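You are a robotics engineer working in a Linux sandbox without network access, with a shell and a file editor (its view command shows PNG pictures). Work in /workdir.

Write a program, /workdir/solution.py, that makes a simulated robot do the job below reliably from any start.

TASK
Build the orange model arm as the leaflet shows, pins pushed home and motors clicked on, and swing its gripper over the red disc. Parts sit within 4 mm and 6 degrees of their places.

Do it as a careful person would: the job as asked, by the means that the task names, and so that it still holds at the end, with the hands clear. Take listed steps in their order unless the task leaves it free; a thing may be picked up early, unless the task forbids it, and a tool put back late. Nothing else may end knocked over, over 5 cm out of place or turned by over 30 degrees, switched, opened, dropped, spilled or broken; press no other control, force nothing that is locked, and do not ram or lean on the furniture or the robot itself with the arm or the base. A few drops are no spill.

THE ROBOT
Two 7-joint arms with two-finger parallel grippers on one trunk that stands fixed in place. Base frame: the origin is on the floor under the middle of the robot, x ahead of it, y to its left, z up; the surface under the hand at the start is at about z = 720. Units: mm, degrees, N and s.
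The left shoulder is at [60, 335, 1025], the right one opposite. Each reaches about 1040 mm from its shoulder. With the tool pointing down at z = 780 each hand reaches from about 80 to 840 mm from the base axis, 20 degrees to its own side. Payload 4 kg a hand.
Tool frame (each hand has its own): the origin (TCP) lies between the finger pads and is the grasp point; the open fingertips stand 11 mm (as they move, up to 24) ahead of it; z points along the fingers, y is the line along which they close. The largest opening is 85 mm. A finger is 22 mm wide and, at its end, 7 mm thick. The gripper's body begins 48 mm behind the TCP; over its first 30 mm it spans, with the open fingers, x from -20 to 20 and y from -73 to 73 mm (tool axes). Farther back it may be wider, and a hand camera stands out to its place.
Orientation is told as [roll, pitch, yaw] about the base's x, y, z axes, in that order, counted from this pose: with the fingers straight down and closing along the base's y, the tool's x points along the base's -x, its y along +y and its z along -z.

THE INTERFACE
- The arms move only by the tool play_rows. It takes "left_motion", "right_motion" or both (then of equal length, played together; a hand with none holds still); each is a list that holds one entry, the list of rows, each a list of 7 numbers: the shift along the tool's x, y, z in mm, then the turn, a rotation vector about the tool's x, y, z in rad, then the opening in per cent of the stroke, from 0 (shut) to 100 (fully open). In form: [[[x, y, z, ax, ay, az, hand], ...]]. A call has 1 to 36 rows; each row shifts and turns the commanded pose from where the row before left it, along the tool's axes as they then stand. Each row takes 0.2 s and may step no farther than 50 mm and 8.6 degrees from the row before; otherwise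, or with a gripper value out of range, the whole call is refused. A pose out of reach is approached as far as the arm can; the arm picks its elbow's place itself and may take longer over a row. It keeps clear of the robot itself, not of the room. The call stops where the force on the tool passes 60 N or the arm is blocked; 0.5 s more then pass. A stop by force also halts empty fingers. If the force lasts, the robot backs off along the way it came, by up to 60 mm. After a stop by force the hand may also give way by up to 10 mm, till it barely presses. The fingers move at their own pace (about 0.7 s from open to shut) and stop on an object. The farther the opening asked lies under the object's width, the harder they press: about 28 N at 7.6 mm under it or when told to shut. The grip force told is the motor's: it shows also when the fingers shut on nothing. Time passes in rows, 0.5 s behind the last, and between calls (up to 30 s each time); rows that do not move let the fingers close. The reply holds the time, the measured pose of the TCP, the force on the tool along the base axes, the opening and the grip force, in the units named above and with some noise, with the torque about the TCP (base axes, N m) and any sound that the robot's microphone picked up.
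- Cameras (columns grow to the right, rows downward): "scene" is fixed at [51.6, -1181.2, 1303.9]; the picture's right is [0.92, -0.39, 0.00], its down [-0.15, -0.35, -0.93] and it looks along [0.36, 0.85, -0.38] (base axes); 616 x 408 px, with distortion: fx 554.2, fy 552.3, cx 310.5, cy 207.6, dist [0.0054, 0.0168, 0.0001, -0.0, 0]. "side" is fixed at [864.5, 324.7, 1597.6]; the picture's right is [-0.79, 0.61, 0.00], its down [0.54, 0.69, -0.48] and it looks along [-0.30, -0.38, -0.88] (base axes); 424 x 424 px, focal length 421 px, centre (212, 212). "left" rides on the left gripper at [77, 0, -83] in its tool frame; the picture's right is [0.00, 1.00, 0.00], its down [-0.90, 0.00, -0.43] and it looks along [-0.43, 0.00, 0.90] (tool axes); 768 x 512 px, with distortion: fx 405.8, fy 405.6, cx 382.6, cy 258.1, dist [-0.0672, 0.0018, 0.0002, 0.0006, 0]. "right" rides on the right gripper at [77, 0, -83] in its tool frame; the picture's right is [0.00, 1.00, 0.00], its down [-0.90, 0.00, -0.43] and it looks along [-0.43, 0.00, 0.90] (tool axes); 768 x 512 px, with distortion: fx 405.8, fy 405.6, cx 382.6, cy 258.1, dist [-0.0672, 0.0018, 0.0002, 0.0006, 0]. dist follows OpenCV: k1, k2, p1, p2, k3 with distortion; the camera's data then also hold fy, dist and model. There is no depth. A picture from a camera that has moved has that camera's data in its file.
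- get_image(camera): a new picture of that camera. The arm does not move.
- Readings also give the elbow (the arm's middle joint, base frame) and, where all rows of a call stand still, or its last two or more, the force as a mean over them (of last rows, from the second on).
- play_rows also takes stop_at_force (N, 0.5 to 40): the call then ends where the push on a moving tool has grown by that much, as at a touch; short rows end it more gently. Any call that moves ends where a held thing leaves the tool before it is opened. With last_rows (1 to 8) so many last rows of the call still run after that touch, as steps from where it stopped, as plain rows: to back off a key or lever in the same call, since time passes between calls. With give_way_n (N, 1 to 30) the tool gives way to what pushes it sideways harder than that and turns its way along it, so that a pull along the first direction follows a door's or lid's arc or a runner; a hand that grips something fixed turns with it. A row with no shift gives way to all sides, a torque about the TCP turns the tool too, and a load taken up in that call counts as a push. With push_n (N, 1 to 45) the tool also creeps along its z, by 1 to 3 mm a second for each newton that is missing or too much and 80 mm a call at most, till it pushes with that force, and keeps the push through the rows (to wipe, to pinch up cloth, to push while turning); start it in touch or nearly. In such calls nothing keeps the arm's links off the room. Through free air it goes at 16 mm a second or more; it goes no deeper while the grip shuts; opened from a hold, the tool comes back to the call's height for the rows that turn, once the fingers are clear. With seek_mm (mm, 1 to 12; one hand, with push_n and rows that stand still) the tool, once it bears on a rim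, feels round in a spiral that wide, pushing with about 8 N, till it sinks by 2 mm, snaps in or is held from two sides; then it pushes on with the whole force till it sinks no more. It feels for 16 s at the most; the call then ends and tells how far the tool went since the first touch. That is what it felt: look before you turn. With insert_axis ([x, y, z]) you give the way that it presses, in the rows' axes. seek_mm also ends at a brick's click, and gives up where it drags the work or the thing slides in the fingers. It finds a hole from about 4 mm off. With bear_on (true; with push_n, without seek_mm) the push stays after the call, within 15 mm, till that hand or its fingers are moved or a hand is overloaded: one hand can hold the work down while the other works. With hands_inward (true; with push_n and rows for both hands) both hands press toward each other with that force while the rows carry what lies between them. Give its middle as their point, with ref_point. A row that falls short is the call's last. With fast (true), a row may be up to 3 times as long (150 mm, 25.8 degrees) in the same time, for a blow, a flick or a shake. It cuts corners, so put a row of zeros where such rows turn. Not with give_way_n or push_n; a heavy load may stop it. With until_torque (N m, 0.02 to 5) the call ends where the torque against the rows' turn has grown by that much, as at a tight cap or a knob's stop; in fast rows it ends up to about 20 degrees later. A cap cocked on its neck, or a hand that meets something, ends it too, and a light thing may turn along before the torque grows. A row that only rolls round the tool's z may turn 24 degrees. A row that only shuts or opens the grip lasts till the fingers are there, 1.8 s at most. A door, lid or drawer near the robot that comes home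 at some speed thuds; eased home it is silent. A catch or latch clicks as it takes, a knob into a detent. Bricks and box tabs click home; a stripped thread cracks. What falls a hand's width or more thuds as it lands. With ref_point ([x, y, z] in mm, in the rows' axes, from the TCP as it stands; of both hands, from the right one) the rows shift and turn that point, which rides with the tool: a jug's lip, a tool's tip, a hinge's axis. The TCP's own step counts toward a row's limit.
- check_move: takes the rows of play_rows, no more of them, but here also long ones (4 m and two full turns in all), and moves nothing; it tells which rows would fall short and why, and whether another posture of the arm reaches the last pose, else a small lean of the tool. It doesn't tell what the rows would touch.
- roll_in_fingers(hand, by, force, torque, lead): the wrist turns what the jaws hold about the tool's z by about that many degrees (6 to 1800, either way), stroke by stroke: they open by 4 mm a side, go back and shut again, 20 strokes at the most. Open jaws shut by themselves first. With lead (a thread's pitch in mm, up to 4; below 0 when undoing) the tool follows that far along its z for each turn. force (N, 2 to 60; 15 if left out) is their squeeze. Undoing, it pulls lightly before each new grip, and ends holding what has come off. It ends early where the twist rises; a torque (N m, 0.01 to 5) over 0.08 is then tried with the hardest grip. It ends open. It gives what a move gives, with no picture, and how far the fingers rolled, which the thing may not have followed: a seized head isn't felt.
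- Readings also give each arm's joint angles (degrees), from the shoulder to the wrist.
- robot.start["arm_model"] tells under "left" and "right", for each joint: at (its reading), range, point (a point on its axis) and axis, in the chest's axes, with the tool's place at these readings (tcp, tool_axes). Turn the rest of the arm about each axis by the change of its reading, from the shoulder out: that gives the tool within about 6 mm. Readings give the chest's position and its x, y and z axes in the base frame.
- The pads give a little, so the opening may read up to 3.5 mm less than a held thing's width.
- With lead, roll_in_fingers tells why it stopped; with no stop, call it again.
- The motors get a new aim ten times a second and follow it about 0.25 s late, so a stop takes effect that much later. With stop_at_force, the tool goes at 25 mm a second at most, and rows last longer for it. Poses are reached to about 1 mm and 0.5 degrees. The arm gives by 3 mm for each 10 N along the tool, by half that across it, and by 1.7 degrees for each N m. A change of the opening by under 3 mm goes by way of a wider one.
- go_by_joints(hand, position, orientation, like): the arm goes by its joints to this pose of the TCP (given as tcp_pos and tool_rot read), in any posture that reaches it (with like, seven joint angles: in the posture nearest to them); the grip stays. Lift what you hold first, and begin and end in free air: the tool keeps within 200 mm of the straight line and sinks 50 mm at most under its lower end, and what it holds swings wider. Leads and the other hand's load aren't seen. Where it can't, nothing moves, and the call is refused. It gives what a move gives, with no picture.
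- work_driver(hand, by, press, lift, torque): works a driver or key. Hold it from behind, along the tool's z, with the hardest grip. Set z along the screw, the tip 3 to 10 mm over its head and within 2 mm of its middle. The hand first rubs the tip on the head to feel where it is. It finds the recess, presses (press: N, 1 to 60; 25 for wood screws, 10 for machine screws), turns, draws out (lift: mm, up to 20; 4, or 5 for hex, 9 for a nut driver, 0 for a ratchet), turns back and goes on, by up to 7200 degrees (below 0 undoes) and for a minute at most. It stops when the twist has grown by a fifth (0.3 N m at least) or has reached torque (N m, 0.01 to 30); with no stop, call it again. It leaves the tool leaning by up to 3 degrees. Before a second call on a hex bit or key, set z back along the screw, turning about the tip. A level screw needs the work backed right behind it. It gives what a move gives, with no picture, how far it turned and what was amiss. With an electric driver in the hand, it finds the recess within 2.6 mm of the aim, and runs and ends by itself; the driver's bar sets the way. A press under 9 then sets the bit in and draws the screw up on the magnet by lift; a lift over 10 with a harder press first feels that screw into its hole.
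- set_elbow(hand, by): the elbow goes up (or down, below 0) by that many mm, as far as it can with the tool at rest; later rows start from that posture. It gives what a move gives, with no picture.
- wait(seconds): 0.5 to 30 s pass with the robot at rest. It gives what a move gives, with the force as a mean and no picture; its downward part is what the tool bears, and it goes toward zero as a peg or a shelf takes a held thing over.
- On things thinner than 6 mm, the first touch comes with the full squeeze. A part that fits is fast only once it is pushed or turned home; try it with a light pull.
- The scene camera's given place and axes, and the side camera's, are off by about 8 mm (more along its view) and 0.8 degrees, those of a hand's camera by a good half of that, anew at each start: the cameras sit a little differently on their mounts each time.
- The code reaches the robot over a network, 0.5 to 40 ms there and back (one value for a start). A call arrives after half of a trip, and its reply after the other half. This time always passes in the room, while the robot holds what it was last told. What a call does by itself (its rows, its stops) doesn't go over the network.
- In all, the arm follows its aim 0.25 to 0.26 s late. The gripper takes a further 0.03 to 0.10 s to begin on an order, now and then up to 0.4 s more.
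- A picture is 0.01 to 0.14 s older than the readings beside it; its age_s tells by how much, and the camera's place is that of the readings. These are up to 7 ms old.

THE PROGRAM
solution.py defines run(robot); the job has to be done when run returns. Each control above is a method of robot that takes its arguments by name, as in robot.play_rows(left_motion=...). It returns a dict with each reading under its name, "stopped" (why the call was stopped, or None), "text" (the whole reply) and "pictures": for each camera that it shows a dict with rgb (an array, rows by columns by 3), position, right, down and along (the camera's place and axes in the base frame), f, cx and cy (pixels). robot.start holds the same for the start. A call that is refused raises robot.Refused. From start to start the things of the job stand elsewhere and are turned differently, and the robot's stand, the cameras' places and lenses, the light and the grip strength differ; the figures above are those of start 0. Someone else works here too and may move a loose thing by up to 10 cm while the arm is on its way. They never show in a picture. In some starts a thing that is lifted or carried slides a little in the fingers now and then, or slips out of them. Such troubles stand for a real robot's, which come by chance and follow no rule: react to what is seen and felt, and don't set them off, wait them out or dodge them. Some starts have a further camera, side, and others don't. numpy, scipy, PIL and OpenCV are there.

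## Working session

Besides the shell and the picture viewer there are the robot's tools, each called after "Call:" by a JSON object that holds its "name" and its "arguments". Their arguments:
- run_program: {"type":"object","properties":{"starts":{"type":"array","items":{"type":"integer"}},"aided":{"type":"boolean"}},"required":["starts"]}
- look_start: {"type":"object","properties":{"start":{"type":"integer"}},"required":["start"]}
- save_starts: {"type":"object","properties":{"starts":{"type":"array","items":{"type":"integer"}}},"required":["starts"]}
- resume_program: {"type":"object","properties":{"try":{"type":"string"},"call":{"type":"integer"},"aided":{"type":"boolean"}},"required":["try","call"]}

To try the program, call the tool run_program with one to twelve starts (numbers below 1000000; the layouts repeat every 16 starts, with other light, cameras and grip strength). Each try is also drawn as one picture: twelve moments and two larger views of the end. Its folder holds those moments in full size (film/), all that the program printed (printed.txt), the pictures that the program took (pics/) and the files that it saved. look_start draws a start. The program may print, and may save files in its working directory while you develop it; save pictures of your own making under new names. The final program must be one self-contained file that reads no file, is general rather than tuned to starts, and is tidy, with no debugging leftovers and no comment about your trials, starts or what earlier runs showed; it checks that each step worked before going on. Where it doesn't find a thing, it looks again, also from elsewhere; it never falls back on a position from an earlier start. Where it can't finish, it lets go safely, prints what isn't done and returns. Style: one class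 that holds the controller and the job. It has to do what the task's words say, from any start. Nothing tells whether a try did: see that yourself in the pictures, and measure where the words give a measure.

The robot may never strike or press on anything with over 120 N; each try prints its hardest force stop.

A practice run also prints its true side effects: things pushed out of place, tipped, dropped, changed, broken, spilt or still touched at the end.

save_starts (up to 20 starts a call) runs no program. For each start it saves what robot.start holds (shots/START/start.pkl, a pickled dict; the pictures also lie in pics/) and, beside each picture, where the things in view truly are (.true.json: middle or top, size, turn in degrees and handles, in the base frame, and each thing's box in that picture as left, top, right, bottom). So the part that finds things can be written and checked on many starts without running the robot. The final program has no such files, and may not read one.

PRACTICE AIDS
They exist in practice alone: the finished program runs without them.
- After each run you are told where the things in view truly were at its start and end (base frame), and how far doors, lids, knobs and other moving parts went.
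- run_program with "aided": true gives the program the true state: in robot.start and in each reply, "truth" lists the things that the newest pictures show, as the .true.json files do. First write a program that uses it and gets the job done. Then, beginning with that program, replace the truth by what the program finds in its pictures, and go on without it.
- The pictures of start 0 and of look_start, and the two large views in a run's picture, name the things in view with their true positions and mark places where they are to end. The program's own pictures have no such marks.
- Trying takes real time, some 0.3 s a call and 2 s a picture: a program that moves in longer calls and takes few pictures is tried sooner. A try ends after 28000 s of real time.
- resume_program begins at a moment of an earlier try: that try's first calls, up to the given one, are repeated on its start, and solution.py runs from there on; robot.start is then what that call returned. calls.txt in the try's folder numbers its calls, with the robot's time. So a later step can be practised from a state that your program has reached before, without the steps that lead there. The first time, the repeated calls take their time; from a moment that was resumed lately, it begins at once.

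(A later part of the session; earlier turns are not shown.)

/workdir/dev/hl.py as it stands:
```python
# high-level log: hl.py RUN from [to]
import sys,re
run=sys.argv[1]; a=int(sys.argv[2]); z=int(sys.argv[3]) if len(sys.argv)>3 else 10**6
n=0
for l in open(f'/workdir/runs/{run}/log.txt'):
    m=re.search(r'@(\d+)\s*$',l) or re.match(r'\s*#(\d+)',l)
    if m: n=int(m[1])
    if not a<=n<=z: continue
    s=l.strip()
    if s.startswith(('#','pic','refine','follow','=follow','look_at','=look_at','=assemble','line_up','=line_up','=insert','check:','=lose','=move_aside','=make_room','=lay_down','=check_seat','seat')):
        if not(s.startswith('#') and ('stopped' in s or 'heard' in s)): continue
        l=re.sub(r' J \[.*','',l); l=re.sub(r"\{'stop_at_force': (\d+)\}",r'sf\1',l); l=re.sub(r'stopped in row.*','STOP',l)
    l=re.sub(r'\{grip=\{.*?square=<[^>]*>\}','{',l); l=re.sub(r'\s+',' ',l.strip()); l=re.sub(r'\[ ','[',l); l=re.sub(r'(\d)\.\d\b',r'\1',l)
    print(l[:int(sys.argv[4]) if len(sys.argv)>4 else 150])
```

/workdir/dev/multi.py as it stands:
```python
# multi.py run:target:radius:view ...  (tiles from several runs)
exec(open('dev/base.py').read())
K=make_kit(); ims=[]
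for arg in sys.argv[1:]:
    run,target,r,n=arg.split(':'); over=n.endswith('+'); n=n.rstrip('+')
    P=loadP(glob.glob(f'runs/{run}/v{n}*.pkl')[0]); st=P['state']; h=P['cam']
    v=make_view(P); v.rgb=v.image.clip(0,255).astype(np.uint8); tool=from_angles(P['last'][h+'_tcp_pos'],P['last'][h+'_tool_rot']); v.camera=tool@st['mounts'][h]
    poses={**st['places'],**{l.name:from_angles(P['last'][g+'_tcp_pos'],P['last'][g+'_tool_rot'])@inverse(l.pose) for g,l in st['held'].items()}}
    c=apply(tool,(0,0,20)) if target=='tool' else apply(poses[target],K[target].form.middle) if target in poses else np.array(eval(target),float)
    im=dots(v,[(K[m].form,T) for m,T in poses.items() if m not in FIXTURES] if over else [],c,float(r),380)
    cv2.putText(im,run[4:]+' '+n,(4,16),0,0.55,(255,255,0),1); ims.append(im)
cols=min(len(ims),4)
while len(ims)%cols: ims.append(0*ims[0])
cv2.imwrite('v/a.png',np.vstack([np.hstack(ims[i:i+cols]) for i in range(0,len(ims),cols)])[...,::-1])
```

```bash
cd /workdir && grep -n "rake( turret" -A14 runs/024_start10/log.txt | sed -E 's/ J \[.*//; s/\s+/ /g' | cut -c1-170 | head -16; python3 dev/multi.py "024_start10:(585,-10,745):110:107" "024_start10:(585,-10,745):110:110" "024_start10:(585,-10,745):110:129" 024_start5:"(492,-233,730):70:$(ls runs/024_start5 | grep '^v' | tail -22 | head -1 | cut -c2-4)"; python3 dev/hl.py 024_start5 200 310 120 | grep -v "^#" | head -50
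```

```text
217: rake( turret ) @110
218- #112 214s/4.2 l 18 [439.7, 519.2, 1109.2] [-0.3, 0.5, 70.1] F [0.8, 0.2, -0.5] w 85.2 0.1
219- #113 215s/1.3 r 2 [435.0, -520.3, 1107.5] [0.1, 0.1, -70.4] F [0.11, 0.18, 0.05] w 0.0 32.6
220- #115 219s/4.1 r 17 [595.0, -13.9, 882.4] [-0.2, -0.3, 0.3] F [0.4, -0.9, -0.3] w 0.0 33.0
221- #116 222s/2.9 r 5 {'stop_at_force': 6} [592.4, -14.2, 833.7] [0.2, 0.2, -0.1] F [-0.5, 0.8, -0.2] w 0.0 32.7
222- #117 223s/2.4 r 2 {'stop_at_force': 6} [592.9, -11.8, 816.6] [0.1, 0.2, -0.1] F [0.4, -0.2, 0.8] w 0.0 32.9
223- #118 224s/1.0 r 1 {'stop_at_force': 6} [593.4, -13.4, 811.0] [0.1, -0.4, -0.1] F [0.5, 0.1, 0.4] w 0.0 33.4
224- #119 225s/2.0 r 6 {'stop_at_force': 3} [594.4, -13.2, 804.2] [0.1, -0.4, -0.1] F [0.0, -0.8, 0.1] w 0.0 32.5 stopped in row 6 (right hand): the force on the tool cha
225- #120 228s/3.4 r 10 {'stop_at_force': 10} [643.6, -13.4, 803.1] [0.1, -0.3, -0.1] F [-0.3, -0.3, -0.3] w 0.0 32.6
226- #121 229s/1.6 r 3 [644.8, -13.0, 828.9] [0.1, -0.4, -0.1] F [-1.0, -0.1, -0.6] w 0.0 32.8
227- #122 230s/1.5 r 3 [644.4, -13.4, 874.2] [0.1, -0.3, -0.1] F [-0.2, -0.3, 0.3] w 0.0 33.1
228- lose( turret ) @122
229- =lose None cpu 0.0
230- =rake None cpu 0.9
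231- =move_aside None cpu 4.3
--
=take True cpu 1
insert( black motor left { pose=<[640 39 811] [179 -0 -114]> opening=44 hover=70.00 cost=0.87 twin=<[0. 0. 0.] [0. 0. 18
push_in( black motor left <[640 40. 811] [-179 0 -114]> [0. 0. -1.] ) @212
=push_in -0.29 cpu 0
check_seat( black motor ) @217
assemble( disc ) @217
plan( disc <[626 -135 803] [0 -1 -89]> ) = {hand=right pick={ pose=<[488 -312 744] [180. -0. -84]> opening=78 hover=70.0
take( right disc { pose=<[488 -312 744] [180. -0. -84]> opening=78 hover=70.00 cost=0.00 twin=<[0. 0. 0.] [0. 0. 90.]>} 
=take True cpu 1
insert( disc right { pose=<[626 -136 829] [-179 -0 -74]> opening=78 hover=70.00 cost=1.08 twin=<[0. 0. 0.] [0. 0. -165.]
>> DROP disc 5 16 [557. -224. 866.]
>> The disc slipped out of the fingers.
assemble( disc ) @233
find( disc ) @233
recognise( disc [v237r] ) = {pose=<[497 -214 749] [-9 82 -115]> score=0.30 share=0.91} cpu 10
recognise( disc [v237r v240r] ) = {pose=<[501 -230 748] [95 88 95]> score=0.42 share=1.41} cpu 19
recognise( disc [v237r v240r v243r] ) = {pose=<[526 -232 749] [178 90. 2]> score=0.21 share=1.73} cpu 26
recognise( disc [v243r v249l] ) = {pose=<[498 -224 749] [177 90. -146. ]> score=0.35 share=1.41} cpu 7
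recognise( disc [v249l v252l] ) = {pose=<[498 -225 749] [174 90. -148]> score=0.39 share=1.32} cpu 11
recognise( disc [v249l v252l v257r] ) = {pose=<[493 -233 749] [50 90. 117]> score=0.23 share=1.51} cpu 23
recognise( disc [v257r v260r] ) = {pose=<[484 -221 749] [-178 90. -16]> score=0.17 share=1.00} cpu 17
recognise( disc [v260r v263r] ) = {pose=<[471 -264 749] [-0 90. 43]> score=0.38 share=1.00} cpu 11
recognise( disc [v260r v263r v267r] ) = {pose=None score=0.00 share=0.00} cpu 20
recognise( disc [v267r v270r] ) = {pose=<[478 -200 749] [178 90. 79]> score=0.11 share=1.00} cpu 12
recognise( disc [v270r v275l] ) = {pose=<[606. -300 749] [-177 90. 173]> score=0.25 share=0.80} cpu 7
recognise( disc [v270r v275l v279l] ) = {pose=<[606. -300 749] [-177 90. 173]> score=0.25 share=0.80} cpu 8
recognise( disc [v279l v282l] ) = {pose=None score=0.00 share=0.00} cpu 3
recognise( disc [v282l v287r] ) = {pose=<[466. -222 749] [-177 90. 156]> score=0.15 share=1.00} cpu 8
recognise( disc [v287r v290r] ) = {pose=<[466. -222 749] [-177 90. 156]> score=0.15 share=1.00} cpu 9
recognise( disc [v290r v293r] ) = {pose=None score=0.00 share=0.00} cpu 7
recognise( disc [v293r v296r] ) = {pose=None score=0.00 share=0.00} cpu 13
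recognise( disc [v293r v296r v300r] ) = {pose=<[462 -231 749] [-178. 90. 176]> score=0.28 share=1.33} cpu 16
recognise( disc [v300r v305l] ) = {pose=<[462 -230. 749] [-175 90. 176]> score=0.33 share=1.00} cpu 8
recognise( disc [v305l v308l] ) = {pose=None score=0.00 share=0.00} cpu 1
>> Stopped: the disc was not found.
>> Not done: the disc; the lower arm; the shoulder pin; the forearm; the blue motor; the elbow pin; the conduit; the gri
>> built 5 real 1941 robot 831
```

View /workdir/v/a.png

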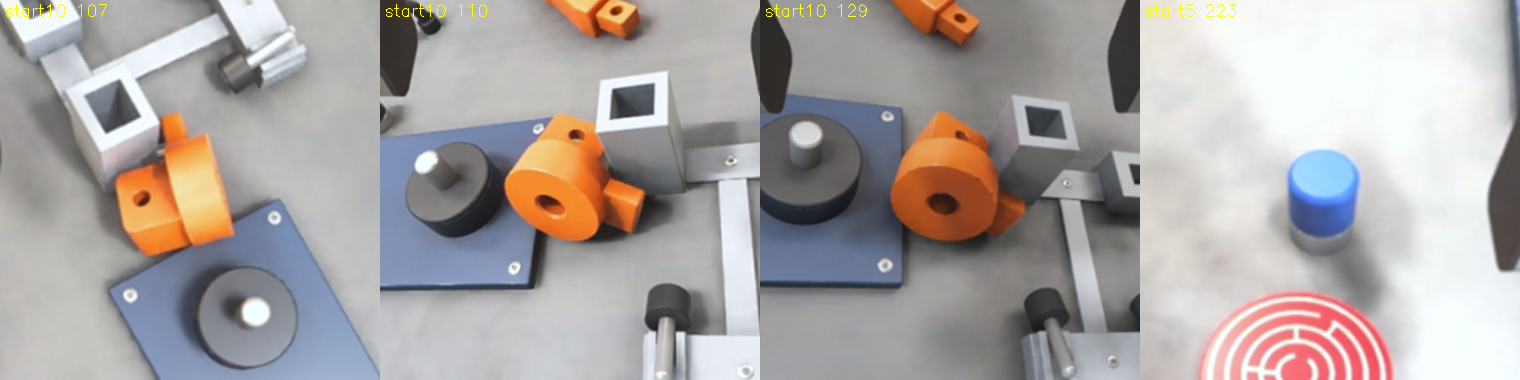

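```bash
cd /workdir && python3 dev/multi.py $(for n in 237 240 243 249 252 257 260 263; do echo "024_start5:(492,-233,730):70:$n"; done); python3 dev/hl.py 024_start2 420 900 110 | grep -v "^#" | grep -v "^recognise\|plan_passing\|=take\|^assemble\|=push_in\|=find\|^push_in" | cut -c1-100 | head -90
```

```text
=pass_over True cpu 0
insert( shoulder pin right { pose=<[540 -82 815] [-164 -14 -29]> opening=42 hover=70.00 cost=3.28 tw
lean( turret right [0 -0 -0. ] ) @441
=lean 0.23 cpu 0
check_seat( shoulder pin ) @446
squeeze( shoulder pin ) @446
approach( shoulder pin [{pose=<[0. 8 -1. ] [90. 0. 0.]> width=74 cost=0 spares=[0] square=<[0. 8 -1.
=approach right cpu 2
=squeeze None cpu 2
plan( forearm <[580. -80 885] [-0 0 -115]> ) = {hand=right pick={ pose=<[635 -457 750] [180. -0. 6]>
take( right forearm { pose=<[635 -457 750] [180. -0. 6]> opening=52 hover=70.00 cost=0.00 twin=<[0. 
insert( forearm right { pose=<[579 -82 916] [179 0 -115]> opening=52 hover=70.00 cost=0.65 twin=<[0.
>> DROP forearm 19 31 [592. -166. 972.]
>> The forearm slipped out of the fingers.
find( forearm ) @475
plan( forearm <[580. -80 885] [-0 0 -115]> ) = {hand=right pick={ pose=<[750. -256. 748.] [-180. 0. 
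take( right forearm { pose=<[750. -256. 748.] [-180. 0. -81]> opening=39.60 hover=70.00 cost=3.61 tw
pass_over( right {hand=right pick={ cost=0} taken={pose=<[-4 0. 35] [180. 15. 180.]> width=32 cost=0
=pass_over False cpu 1
pass_over( right {hand=right pick={ cost=0} taken={pose=<[-4 0. 35] [180. 15. 180.]> width=32 cost=0
=pass_over False cpu 0
pass_over( right {hand=right pick={ cost=0} taken={pose=<[-4 0. 35] [180. 15. 180.]> width=32 cost=0
=pass_over False cpu 0
pass_over( right {hand=right pick={ cost=0} taken={pose=<[-4 0. 35] [180. 15. 180.]> width=32 cost=0
=pass_over False cpu 0
pass_over( right {hand=right pick={ cost=0} taken={pose=<[-4 0. 35] [180. 15. 180.]> width=32 cost=0
=pass_over False cpu 0
pass_over( right {hand=right pick={ cost=0} taken={pose=<[-4 0. 35] [180. 15. 180.]> width=32 cost=0
=pass_over True cpu 0
insert( forearm left { pose=<[581 -77 920] [-179 14 64]> opening=52 hover=70.00 cost=0.77 twin=<[0. 
check_seat( forearm ) @576
plan( blue motor <[580 -80 921] [0 0 -114]> ) = {hand=left pick={ pose=<[598 128 756] [-180. -15. -1
take( left blue motor { pose=<[598 128 756] [-180. -15. -1]> opening=44 hover=70.00 cost=0.26 twin=<
insert( blue motor left { pose=<[580. -75 957] [-179 -15 -84]> opening=44 hover=70.00 cost=1.06 twin
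check_seat( blue motor ) @598
plan( elbow pin <[560 -70 898] [-90 -0 -114]> ) = {hand=right pick={ pose=<[641 45 749] [179 -23 1]>
take( right elbow pin { pose=<[641 45 749] [179 -23 1]> opening=35 hover=70.00 cost=4.30 twin=<[0. 0
insert( elbow pin right { pose=<[551 -66 917] [-180. 0 -24. ]> opening=42 hover=70.00 cost=2.32 twin
lean( forearm right [0 -0 -0. ] ) @624
=lean 0.21 cpu 0
check_seat( elbow pin ) @629
squeeze( elbow pin ) @633
approach( elbow pin [{pose=<[0. 8 -1. ] [90. 0. 0.]> width=74 cost=0 spares=[0] square=<[0. 8 -1. ] 
=approach right cpu 1
=squeeze None cpu 1
plan( conduit <[548. -150 912] [0 -1 -115]> ) = {hand=left pick={ pose=<[560 254 770] [180. -30. 0.]
take( left conduit { pose=<[560 254 770] [180. -30. 0.]> opening=30.80 hover=70.00 cost=0.73 twin=<[
lose( conduit ) @661
find( conduit ) @661
plan( conduit <[548. -150 912] [0 -1 -115]> ) = {hand=left pick={ pose=<[832 261. 775] [180. -30. 2]
take( left conduit { pose=<[832 261. 775] [180. -30. 2]> opening=30.80 hover=70.00 cost=1.38 twin=<[
lose( conduit ) @690
find( conduit ) @690
plan( conduit <[548. -150 912] [0 -1 -115]> ) = {hand=left pick={ pose=<[958 250 768] [180. 45. 180.
take( left conduit { pose=<[958 250 768] [180. 45. 180.]> opening=30.80 hover=70.00 cost=1.65 twin=<
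lose( conduit ) @729
find( conduit ) @729
plan( conduit <[548. -150 912] [0 -1 -115]> ) = None cpu 2
plan( conduit <[548. -150 912] [0 -1 -115]> ) = None cpu 0
move_aside( conduit ) @739
take( left conduit { pose=<[968 16 848] [78 -14 57]> opening=37.60 hover=70.00 cost=15.54 twin=<[0. 
lose( conduit ) @743
find( conduit ) @743
plan( conduit <[548. -150 912] [0 -1 -115]> ) = {hand=left pick={ pose=<[786 259 775] [-180. 30. -17
take( left conduit { pose=<[786 259 775] [-180. 30. -179]> opening=30.80 hover=70.00 cost=1.12 twin=
lose( conduit ) @789
find( conduit ) @789
>> Stopped: the conduit was not found.
>> Not done: the conduit; the gripper; the swing over the disc.
>> built 11 real 3998 robot 2303
```

View /workdir/v/a.png

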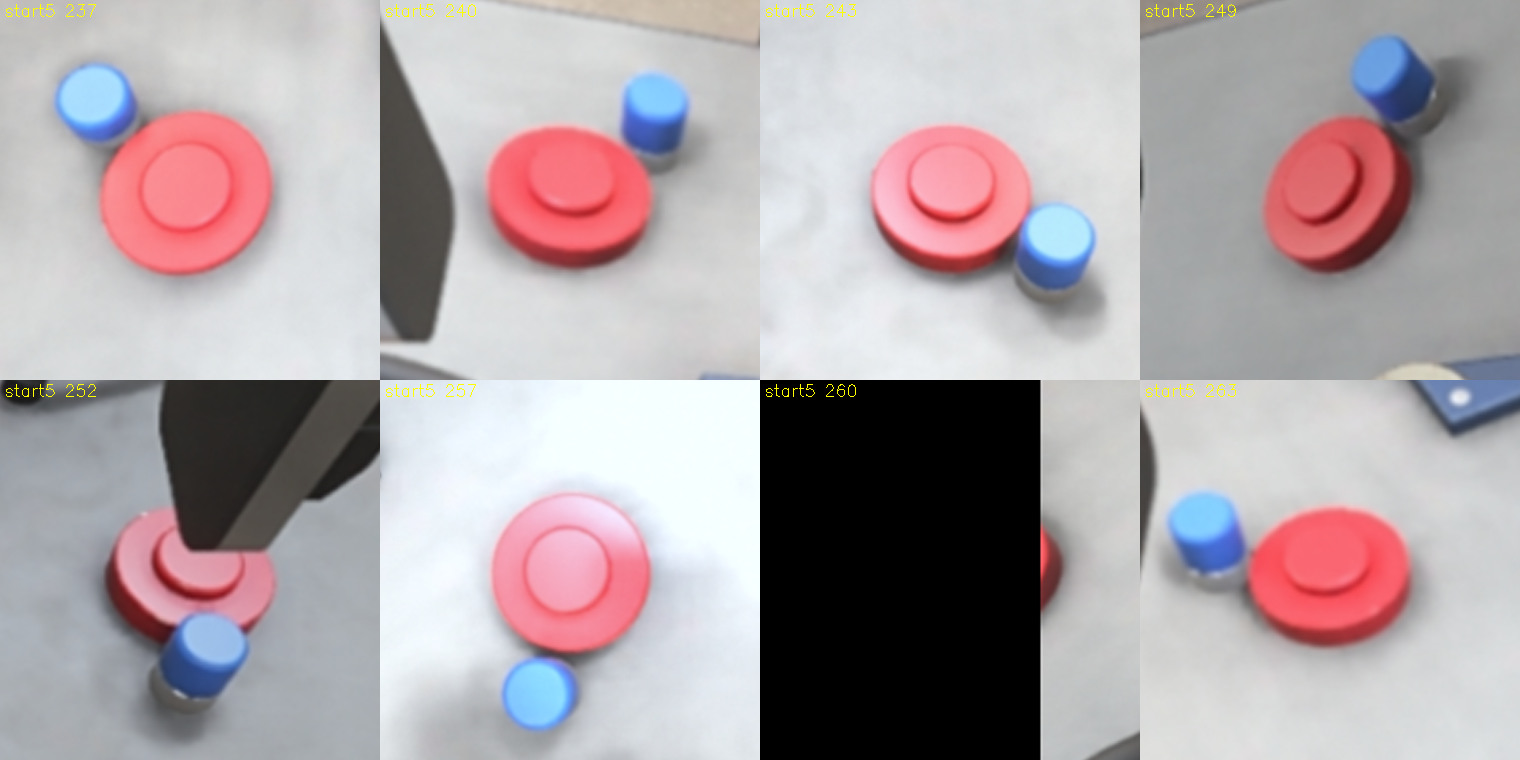

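```bash
cd /workdir && python3 dev/hl.py 024_start2 0 430 150 | grep -n "conduit\|DROP\|^#\|lose\|rake\|find(" | cut -c1-150 | head -50
```

```text
14:recognise( conduit [v000l v000r v005r v008r v011r v034l] ) = {pose=<[407 -150 721] [-0. -0. 179]> score=0.78 share=1.89} cpu 12
43:>> DROP post 3 13 [534. -182. 831.]
44:#77 145s/3 r 13 [575, -236, 830] [0, 0, 89] F [0.18, -0.23, -0.02] w 0 20 heard: thud
47:find( post ) @77
50:lose( conduit ) @85
53:find( conduit ) @85
54:recognise( conduit [v088r] ) = {pose=<[337 -42 720] [0. -0. 78]> score=0.16 share=1.00} cpu 2
55:recognise( conduit [v088r v091r] ) = {pose=<[334 -465 720] [-0. -0. 94]> score=0.20 share=0.68} cpu 6
56:recognise( conduit [v088r v091r v094r] ) = {pose=<[334 -465 720] [-0. -0. 94]> score=0.20 share=0.68} cpu 7
57:recognise( conduit [v094r v099l] ) = {pose=<[338 84 720] [0. -0. 77.]> score=0.16 share=0.81} cpu 6
58:recognise( conduit [v099l v104r] ) = {pose=<[555 -570 730] [96 -0. 13]> score=0.15 share=0.92} cpu 9
59:recognise( conduit [v099l v104r v109l] ) = {pose=<[555 -570 730] [96 -0. 13]> score=0.15 share=0.92} cpu 17
60:recognise( conduit [v109l v112l] ) = {pose=<[468 258 720] [-0. -0. -0]> score=0.54 share=1.00} cpu 4
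61:recognise( conduit [v109l v112l v116l] ) = {pose=<[803 259 720] [-0. -0. 2]> score=0.52 share=0.92} cpu 9
75:#155 362s/1 r 5 sf6 [578, -230, 800] [0, -13, -120] F [-0, -0, -0] w 17 24 STOP
83:>> DROP turret 1 52 [480. 143. 891.]
86:find( turret ) @178
93:lose( turret ) @190
96:find( turret ) @190
99:lose( conduit ) @197
102:find( conduit ) @197
103:recognise( conduit [v200l] ) = {pose=<[624 237 720] [-0. 0. 3]> score=0.25 share=0.97} cpu 5
104:recognise( conduit [v200l v203l] ) = {pose=<[620 265 720] [0. -0. 179]> score=0.19 share=1.29} cpu 9
105:recognise( conduit [v203l v206l] ) = {pose=<[619 265 720] [-0. -0. 179]> score=0.25 share=1.28} cpu 12
106:recognise( conduit [v206l v212r] ) = {pose=<[569 242 720] [0. 0. -0]> score=0.30 share=1.08} cpu 9
107:recognise( conduit [v212r v215r] ) = {pose=<[567 242 720] [-0. 0. -1]> score=0.22 share=1.29} cpu 8
108:recognise( conduit [v212r v215r v220l] ) = {pose=<[362 254 720] [0. 0. 2]> score=0.37 share=1.28} cpu 17
109:recognise( conduit [v220l v225r] ) = {pose=<[394 255 720] [-0. 0. -180.]> score=0.52 share=1.00} cpu 9
110:recognise( conduit [v220l v225r v230l] ) = {pose=<[565 254 720] [-0. 0. 0.]> score=0.63 share=1.04} cpu 15
118:#251 591s/3 r 7 sf6 [575, -93, 808] [-0, 0, 64] F [-1, 2, 0] w 32 24 STOP
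126:>> DROP cradle 29 54 [504. -301. 855.]
127:#270 623s/11 r 36 [525, -281, 853] [0, 0, 143] F [-0, -0, -0] w 0 20 heard: thud
130:find( cradle ) @270
142:#301 660s/2 r 4 sf6 [576, -235, 821] [1, 9, -104] F [0, 0, 0] w 46 24 STOP
151:#325 687s/3 r 3 sf6 [590, -60, 811] [0, 0, -114] F [0, -0, 0] w 23 25 heard: snap STOP
174:#397 796s/4 r 8 sf6 [579, -84, 882] [0, -15, 63] F [-1, -1, -0] w 28 25 STOP
```

View /workdir/runs/024_start2/film.png

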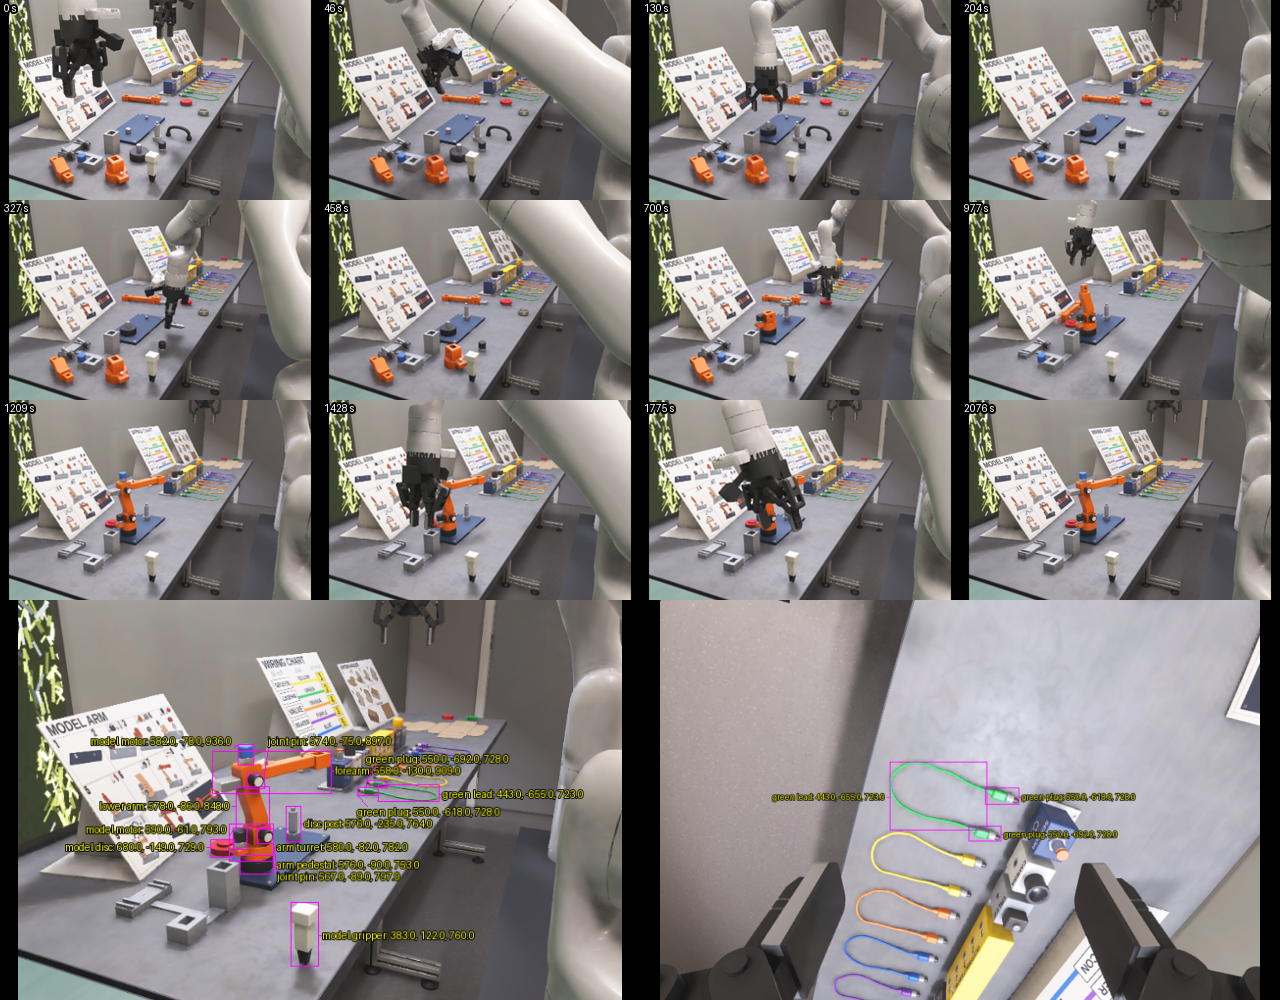

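```bash
cd /workdir && awk '/pass_over\( right .*-4\. /{c++} c>=1 && c<=3' runs/024_start2/log.txt | sed -E 's/ J \[.*//; s/\s+/ /g' | cut -c1-150 | head -24; grep -c "=pass_over False" runs/024_*/log.txt | tr '\n' ' '; for k in 1 4 6 8 9 11 12 13; do echo -n "s$k: "; grep -oE "^\s*(rake|move_aside|clear_seat|lay_down|lose|find|pass_over|right_way_up)\( [a-z ]+" runs/024_start$k/log.txt | sed -E 's/\s+/ /g; s/\( /:/; s/ (left|right) *$//; s/:(left|right)//' | tr -d '\n' | cut -c1-600; echo; done
```

```text
runs/024_start1/log.txt:0 runs/024_start10/log.txt:0 runs/024_start11/log.txt:1 runs/024_start12/log.txt:1 runs/024_start13/log.txt:1 runs/024_start2/log.txt:5 runs/024_start4/log.txt:1 runs/024_start5/log.txt:0 runs/024_start6/log.txt:0 runs/024_start7/log.txt:0 runs/024_start8/log.txt:4 runs/024_start9/log.txt:1 s1:  find:pedestal  pass_over  find:cradle  right_way_up:cradle  find:black motor  pass_over  pass_over  find:forearm  lose:elbow pin  find:elbow pin  lose:elbow pin  find:elbow pin  lose:elbow pin  find:elbow pin  pass_over 

s4:  lose:pedestal  find:pedestal  find:pedestal  pass_over  find:post  pass_over  find:disc  right_way_up:disc  pass_over  find:lower arm  lay_down  lose:shoulder pin  find:shoulder pin 

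s6:  find:pedestal  lay_down  find:turret  pass_over  find:disc  right_way_up:disc  pass_over  pass_over  find:forearm  find:blue motor 

s8:  find:turret  pass_over  find:lower arm  pass_over  find:forearm  lose:blue motor  lose:conduit  find:blue motor  find:conduit  lose:forearm  find:forearm  pass_over  pass_over  pass_over  pass_over  find:conduit  pass_over 

s9:  find:pedestal  find:turret  lose:cradle  find:cradle  right_way_up:cradle  pass_over  find:lower arm  pass_over  find:elbow pin  lose:gripper  find:gripper  pass_over 

s11:  find:pedestal  find:turret  lose:conduit  find:conduit  lose:cradle  find:cradle  right_way_up:cradle  pass_over  find:lower arm  find:gripper  pass_over 

s12:  lose:pedestal  find:pedestal  find:cradle  right_way_up:cradle  pass_over  find:lower arm  pass_over  find:forearm  pass_over  find:blue motor  pass_over 

s13:  find:post  find:turret  pass_over  find:cradle  right_way_up:cradle  pass_over  find:lower arm  lay_down  find:shoulder pin  pass_over 
```

```bash
cd /workdir && grep -A9 -m3 "pass_over( right" <(sed -n '/find( forearm/,$p' runs/024_start2/log.txt) | sed -E 's/ J \[.*//; s/\s+/ /g' | cut -c1-140 | grep -v "^ *pic\|follow_load" | head -20; echo; grep -A9 "pass_over( " <(sed -n '/find( forearm/,$p' runs/024_start8/log.txt) | sed -E 's/ J \[.*//; s/\s+/ /g' | cut -c1-140 | grep "refine\|=pass" | head -12; python3 dev/hl.py 024_start1 380 560 150 | grep -A1 "elbow pin" | grep -v "^--" | head -30
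```

```text
 pass_over( right {hand=right pick={grip={name=forearm pose=<[81.6 8.6 15.8] [90.4 0.2 3.3]> width=19.60 cost=0.00 spares=[20 13 7] square=<
 #495 990s/2.7 l 2 [441.8, 519.2, 1112.5] [0.1, 0.0, 70.1] F [0.12, 0.11, -0.06] w 48.0 0.1
 #497 997s/8.1 r 27 [439.1, 62.0, 861.7] [45.2, -3.2, 11.1] F [-0.2, -0.3, -1.6] w 21.1 24.2
 refine forearm 0.69 0.47 <[521.1 69.4 852.7] [ 43.7 5.4 -171.2]> d [0.7 0.4 0.4] [-0.5 0.2 0.1]
 #500 1002s/5.4 l 18 [525.5, 141.6, 928.2] [43.8, -5.6, 178.5] F [1.0, 0.4, 0.4] w 48.0 0.0
 refine forearm 0.27 0.84 <[521.1 70.2 853.9] [ 43.4 5.8 -171. ]> d [-0.2 -0. 1.4] [-0.4 0.4 -0.1]
--
 pass_over( right {hand=right pick={grip={name=forearm pose=<[80.9 7.9 15.7] [90.9 -0. 3.2]> width=19.60 cost=0.00 spares=[20 13 7] square=<
 #507 1013s/5.5 l 18 [440.1, 522.1, 1111.4] [-0.1, 0.1, 69.9] F [0.3, -0.7, 0.0] w 47.9 0.2
 #509 1014s/1.3 r 2 [440.6, 63.5, 861.8] [44.4, -3.3, 10.7] F [0.5, -0.2, -1.9] w 21.1 24.8
 refine forearm 0.68 0.47 <[522.7 70.6 852. ] [ 44.1 4.8 -171.3]> d [-0. -1. -0.4] [-0.4 -0.3 0.7]
 #512 1018s/5.0 l 18 [526.3, 143.8, 927.4] [44.2, -6.2, 178.1] F [0.4, 1.0, -0.2] w 47.9 0.0
 refine forearm 0.29 0.84 <[522.7 72. 852.9] [ 44.1 5.2 -170.9]> d [-0.2 -0.5 1.6] [-0. 0.6 0.1]
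--
 pass_over( right {hand=right pick={grip={name=forearm pose=<[81.1 7.8 15.6] [91.3 0.3 2.5]> width=19.60 cost=0.00 spares=[20 13 7] square=<
 #519 1029s/5.3 l 18 [445.1, 520.3, 1108.1] [0.3, 0.4, 69.8] F [-1.0, -0.7, 0.0] w 48.3 0.2
 #521 1030s/1.1 r 2 [440.1, 63.3, 860.7] [44.0, -5.1, 11.1] F [0.4, -0.2, -1.1] w 21.3 24.5
 refine forearm 0.71 0.47 <[523.2 73.1 851.9] [ 44.3 5.5 -169.7]> d [-0.9 -2.7 0.1] [-0.3 0. 1.7]
 =pass_over False cpu 0.2
=assemble None cpu 1.1

 refine forearm 0.72 0.50 <[523.3 92.7 862.6] [ 46.6 19.6 -145.4]> d [-0. -0.9 0.5] [-0.4 0.2 1. ]
 refine forearm 0.57 0.51 <[521.4 74.3 849.8] [ 44.8 4.3 -168.5]> d [ 0.8 -5.6 -0.2] [-0.5 -0.1 3.5]
 refine forearm 0.22 0.91 <[522.5 114.4 810.1] [ 44.1 -14.1 -150.3]> d [-1.3 0.9 -0.1] [ 0.3 0. -0.7]
 refine forearm 0.41 0.51 <[512.9 31.4 890.4] [ 18.9 43.2 132.6]> d [-1.5 1.8 0.1] [ 0.7 0.5 -1.2]
 refine forearm 0.30 0.79 <[517.4 96.7 826.9] [ 44.6 -9.9 -154.2]> d [-0.2 0.9 0.4] [ 0. 0.3 -0.4]
 refine forearm 0.64 0.51 <[525.8 75.6 857.6] [ 46.4 12. -167.3]> d [-0.9 -1.8 -0.3] [-0.1 -0.3 1.4]
 refine forearm 0.15 1.00 <[450.2 128.5 767.5] [ 32.9 -37.7 -113.9]> d [-0.6 0.4 0.2] [-0.1 0.1 -0.1]
 refine forearm 0.38 0.69 <[483.7 114.6 795.5] [ 46.3 -17.6 -141.3]> d [-0.9 3.1 -1.3] [ 0.5 -0.7 -1.5]
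 refine forearm 0.21 0.89 <[532.8 120.9 813.2] [ 47.4 -9. -148.6]> d [-0.4 1.8 -0.3] [ 0.1 -0.2 -0.7]
 refine forearm 0.28 0.89 <[530.6 99.4 834.9] [ 47.9 -5.1 -152. ]> d [ 0.8 0.7 -0.3] [ 0.2 -0.2 0.2]
 refine forearm 0.68 0.51 <[524.5 87.5 853.4] [ 44.7 4.4 -153.2]> d [-0.5 -0.5 0.1] [-0.1 0. 0.2]
 refine forearm 0.17 0.55 <[523.8 86.9 854.2] [ 44.8 4.4 -153. ]> d [0.8 0.8 0.2] [0.1 0.2 0.2]
assemble( elbow pin ) @457
plan_passing( elbow pin left ) = None cpu 0
plan_passing( elbow pin right ) = None cpu 0
plan( elbow pin <[660 -19 898] [-90 -0 -114]> ) = None cpu 32
plan( elbow pin <[660 -19 898] [-90 -0 -114]> ) = {hand=left pick={ pose=<[735 99 753] [165 -38 -4]> opening=42 hover=70.00 cost=4.07 twin=<[0. 0. 0.]
take( left elbow pin { pose=<[735 99 753] [165 -38 -4]> opening=42 hover=70.00 cost=4.07 twin=<[0. 0. 0.] [0. 0. -90.]>} ) @457
lose( elbow pin ) @470
=take False cpu 1
assemble( elbow pin ) @470
find( elbow pin ) @470
recognise( elbow pin [v474l] ) = {pose=<[758 94 735] [-64 -0 -88]> score=0.68 share=1.00} cpu 0
recognise( elbow pin [v474l v477l] ) = {pose=<[758 94 735] [-67 -1 -85]> score=0.81 share=1.41} cpu 0
=find None cpu 9
assemble( elbow pin ) @477
plan_passing( elbow pin left ) = None cpu 0
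plan_passing( elbow pin right ) = None cpu 0
plan( elbow pin <[660 -19 898] [-90 -0 -114]> ) = None cpu 33
plan( elbow pin <[660 -19 898] [-90 -0 -114]> ) = {hand=left pick={ pose=<[735 90 754] [-179 36 -179]> opening=42 hover=70.00 cost=4.09 twin=<[0. 0. 0
take( left elbow pin { pose=<[735 90 754] [-179 36 -179]> opening=42 hover=70.00 cost=4.09 twin=<[0. 0. 0.] [0. 0. 105.]>} ) @477
lose( elbow pin ) @482
=take False cpu 1
assemble( elbow pin ) @482
find( elbow pin ) @482
recognise( elbow pin [v486l] ) = {pose=<[759 94 735] [-64 -0 -88]> score=0.73 share=1.00} cpu 0
recognise( elbow pin [v486l v489l] ) = {pose=<[758 94 735] [-68. -1 -86]> score=0.74 share=1.41} cpu 1
=find None cpu 9
assemble( elbow pin ) @489
plan_passing( elbow pin left ) = None cpu 0
plan_passing( elbow pin right ) = None cpu 0
plan( elbow pin <[660 -19 898] [-90 -0 -114]> ) = None cpu 33
```

```bash
cd /workdir && sed -n '/^ *take( left elbow pin/,/=take/p' runs/024_start1/log.txt | sed -E 's/ J \[.*//; s/\s+/ /g; s/\{grip=.*square=<[^>]*>\}//; s/stopped in row.*/STOP/' | cut -c1-150 | grep -v "=lose\|follow_load" | head -64; for r in 019_start17 022_start33; do python3 dev/hl.py $r 0 900 150 | grep -E "^take\( [a-z]+ (elbow|shoulder)|=take False"; done
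```

```text
 take( left elbow pin  pose=<[735.1 99.4 753.7] [165.8 -38.3 -4.3]> opening=42 hover=70.00 cost=4.07 twin=<[0. 0. 0.] [ 0. 0. -90.]>} ) @457
 #458 734s/7.9 l 2 [672.2, -5.2, 1024.2] [0.2, 16.1, 111.3] F [0.02, -0.05, -0.13] w 42.3 0.1
 #460 738s/2.7 l 17 [694.1, 120.1, 807.4] [14.1, 38.3, 175.8] F [-0.7, 0.0, -0.9] w 42.3 0.1
 pic v461l
 refine elbow pin 0.60 1.00 <[758.8 94.5 736.1] [-66.7 1.4 -94.6]> d [-0.2 0.1 0.2] [ 0. 1.2 -0.5]
 #462 740s/2.1 l 5 {'stop_at_force': 6} [723.3, 106.3, 770.9] [14.0, 38.1, 174.2] F [-0.1, 0.1, -0.6] w 42.3 0.0
 #463 742s/1.0 l 2 {'stop_at_force': 6} [731.8, 102.3, 758.8] [14.4, 38.6, 174.5] F [-0.6, 1.2, 0.2] w 42.3 0.0
 #464 742s/0.8 l 1 {'stop_at_force': 6} [735.3, 99.1, 753.2] [14.0, 38.1, 174.2] F [-0.1, 0.2, 0.0] w 42.3 0.0
 #465 743s/0.8 l 1 {'stop_at_force': 6} [736.3, 101.4, 753.7] [14.4, 38.6, 174.5] F [-0.8, 0.0, 0.4] w 42.3 0.0
 #466 744s/0.6 l 1 {'stop_at_force': 6} [735.0, 99.8, 754.8] [14.6, 37.9, 174.6] F [0.0, 0.5, 0.4] w 42.3 0.0
 #467 745s/1.4 l 2 [732.5, 100.6, 761.7] [14.5, 37.8, 174.2] F [-7.51, 3.11, 8.44] w 0.0 34.6
 #468 747s/1.7 l 2 [733.0, 100.5, 761.2] [14.4, 37.8, 174.3] F [-0.43, 0.36, 0.49] w 41.9 0.0
 #469 748s/1.0 l 3 [720.5, 106.9, 772.9] [14.5, 38.0, 174.3] F [-0.8, 0.0, 0.0] w 41.9 0.1
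 #470 749s/1.1 l 3 [695.4, 121.7, 807.9] [14.5, 38.1, 174.3] F [-0.5, 0.7, -0.4] w 41.9 0.0
 lose( elbow pin ) @470
 =take False cpu 1.5
 take( left elbow pin  pose=<[735.5 90.4 754.1] [-179.3 36.7 -179.4]> opening=42 hover=70.00 cost=4.09 twin=<[0. 0. 0.] [ 0. 0. 105.]>} ) @477
 #478 778s/12.2 l 2 [747.4, 161.2, 886.7] [16.7, -5.8, -117.2] F [0.01, 0.33, 0.08] w 42.0 0.1
 #480 786s/6.0 l 36 [696.4, 93.9, 917.0] [-10.6, -33.6, 16.9] F [-0.3, -0.9, 0.4] w 42.0 0.2
 #481 788s/1.8 l 7 [693.2, 89.8, 810.6] [-0.7, -36.6, 0.7] F [-0.6, -0.9, -0.1] w 42.0 0.1
 pic v482l
 refine elbow pin 0.23 0.16 <[760.3 95.5 735.8] [-67.8 -1.6 -84.9]> d [-1.1 0.6 1.6] [ 0. -0.9 0.3]
 lose( elbow pin ) @482
 =take False cpu 1.4
 take( left elbow pin  pose=<[735.6 90.6 754.1] [-179.3 36.5 179.9]> opening=42 hover=70.00 cost=4.07 twin=<[0. 0. 0.] [ 0. 0. 105.]>} ) @489
 #490 821s/10.9 l 2 [748.8, 161.2, 887.2] [16.6, -6.0, -117.0] F [-0.12, 0.06, 0.12] w 42.2 0.1
 #492 829s/6.0 l 36 [697.4, 94.1, 917.3] [-10.8, -33.4, 16.6] F [0.2, -0.3, 0.5] w 42.2 0.1
 #493 831s/1.9 l 7 [693.1, 90.4, 810.5] [-1.1, -36.5, 0.1] F [-0.1, -0.6, 0.1] w 42.2 0.1
 pic v494l
 refine elbow pin 0.17 0.16 <[759.4 93. 735.8] [-68. -1.7 -84.1]> d [1.1 0.2 0.5] [ 0.1 -2.2 0.9]
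 lose( elbow pin ) @494
 =take False cpu 1.7
 take( left elbow pin  pose=<[775.6 97.1 766.9] [179.3 -10.3 7.8]> opening=28 hover=70.00 cost=5.82 twin=<[0. 0. 0.] [ 0. 0. -90.]>} ) @501
 #502 860s/10.9 l 2 [749.0, 160.7, 886.3] [16.5, -5.8, -117.1] F [0.14, 0.0, 0.0] w 27.8 0.0
 #504 862s/2.0 l 10 [763.2, 94.6, 835.6] [0.8, 10.2, -172.4] F [-0.3, -0.6, -1.0] w 27.8 0.0
 pic v505l
 refine elbow pin 0.87 1.00 <[758.9 94.3 736.4] [-64.7 -0.7 -83.2]> d [0.1 0. 0. ] [-0. 0.8 -0.4]
 #506 865s/2.5 l 5 {'stop_at_force': 6} [772.0, 96.2, 788.2] [0.8, 10.2, -172.8] F [-0.9, -0.5, 0.6] w 27.8 0.2
 #507 866s/2.5 l 2 {'stop_at_force': 6} [774.7, 98.0, 773.4] [0.8, 10.2, -173.3] F [0.4, -0.8, -0.7] w 27.8 0.0
 #508 867s/1.0 l 1 {'stop_at_force': 6} [775.9, 96.2, 766.4] [0.5, 10.6, -172.9] F [0.0, -0.7, -0.2] w 27.8 0.1
 #509 868s/1.0 l 1 {'stop_at_force': 6} [776.1, 97.2, 767.0] [0.8, 10.2, -173.3] F [0.2, 0.3, 0.7] w 27.8 0.0
 #510 868s/0.9 l 1 {'stop_at_force': 6} [775.4, 96.0, 766.8] [0.8, 10.2, -172.8] F [0.7, -0.1, 0.6] w 27.8 0.0
 #511 870s/1.6 l 2 [775.4, 96.3, 766.8] [0.8, 10.2, -172.9] F [-0.01, 0.41, -0.03] w 8.2 44.9
 #512 871s/1.4 l 3 [775.9, 96.4, 792.7] [0.9, 10.2, -172.9] F [-0.1, -0.1, 0.6] w 8.2 44.3
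 pic v513l
 refine elbow pin 0.68 0.40 <[759.2 93.7 762.7] [ 2.8 -65.8 -175.6]> d [0.3 0.2 0.3] [ 0.1 -1. -0.2]
 =take True cpu 1.4
take( left shoulder pin { pose=<[776 166 767] [-179 8 -178]> opening=15 hover=70.00 cost=5.41 twin=<[0. 0. 0.] [0. 0. 90.]>} ) @244
take( right elbow pin { pose=<[740 95 749] [-179 24 -177]> opening=35 hover=50 cost=7.15 twin=<[0. 0. 0.] [0. 0. 90.]>} ) @359
take( left shoulder pin { pose=<[775 162 766] [-178 -9 -2]> opening=28 hover=70.00 cost=5.04 twin=<[0. 0. 0.] [0. 0. -90.]>} ) @256
take( right elbow pin { pose=<[740 94. 748] [-179. 24 -179]> opening=35 hover=70.00 cost=5.26 twin=<[0. 0. 0.] [0. 0. 90.]>} ) @372
```

```bash
cd /workdir && sed -n '/find( forearm/,$p' runs/024_start8/log.txt | grep -A12 "pass_over( " | grep -o "pic v[0-9]*" | head -6 | cut -c6- | tr '\n' ' '; A=$(sed -n '/find( forearm/,$p' runs/024_start8/log.txt | grep -A12 "pass_over( " | grep -o "pic v[0-9]*" | head -6 | cut -c6-); python3 dev/multi.py $(for n in $A; do echo "024_start8:forearm:130:$n+"; done) 024_start2:forearm:130:498+ 024_start2:forearm:130:501+
```

```text
386 390 402 405 408 412 
```

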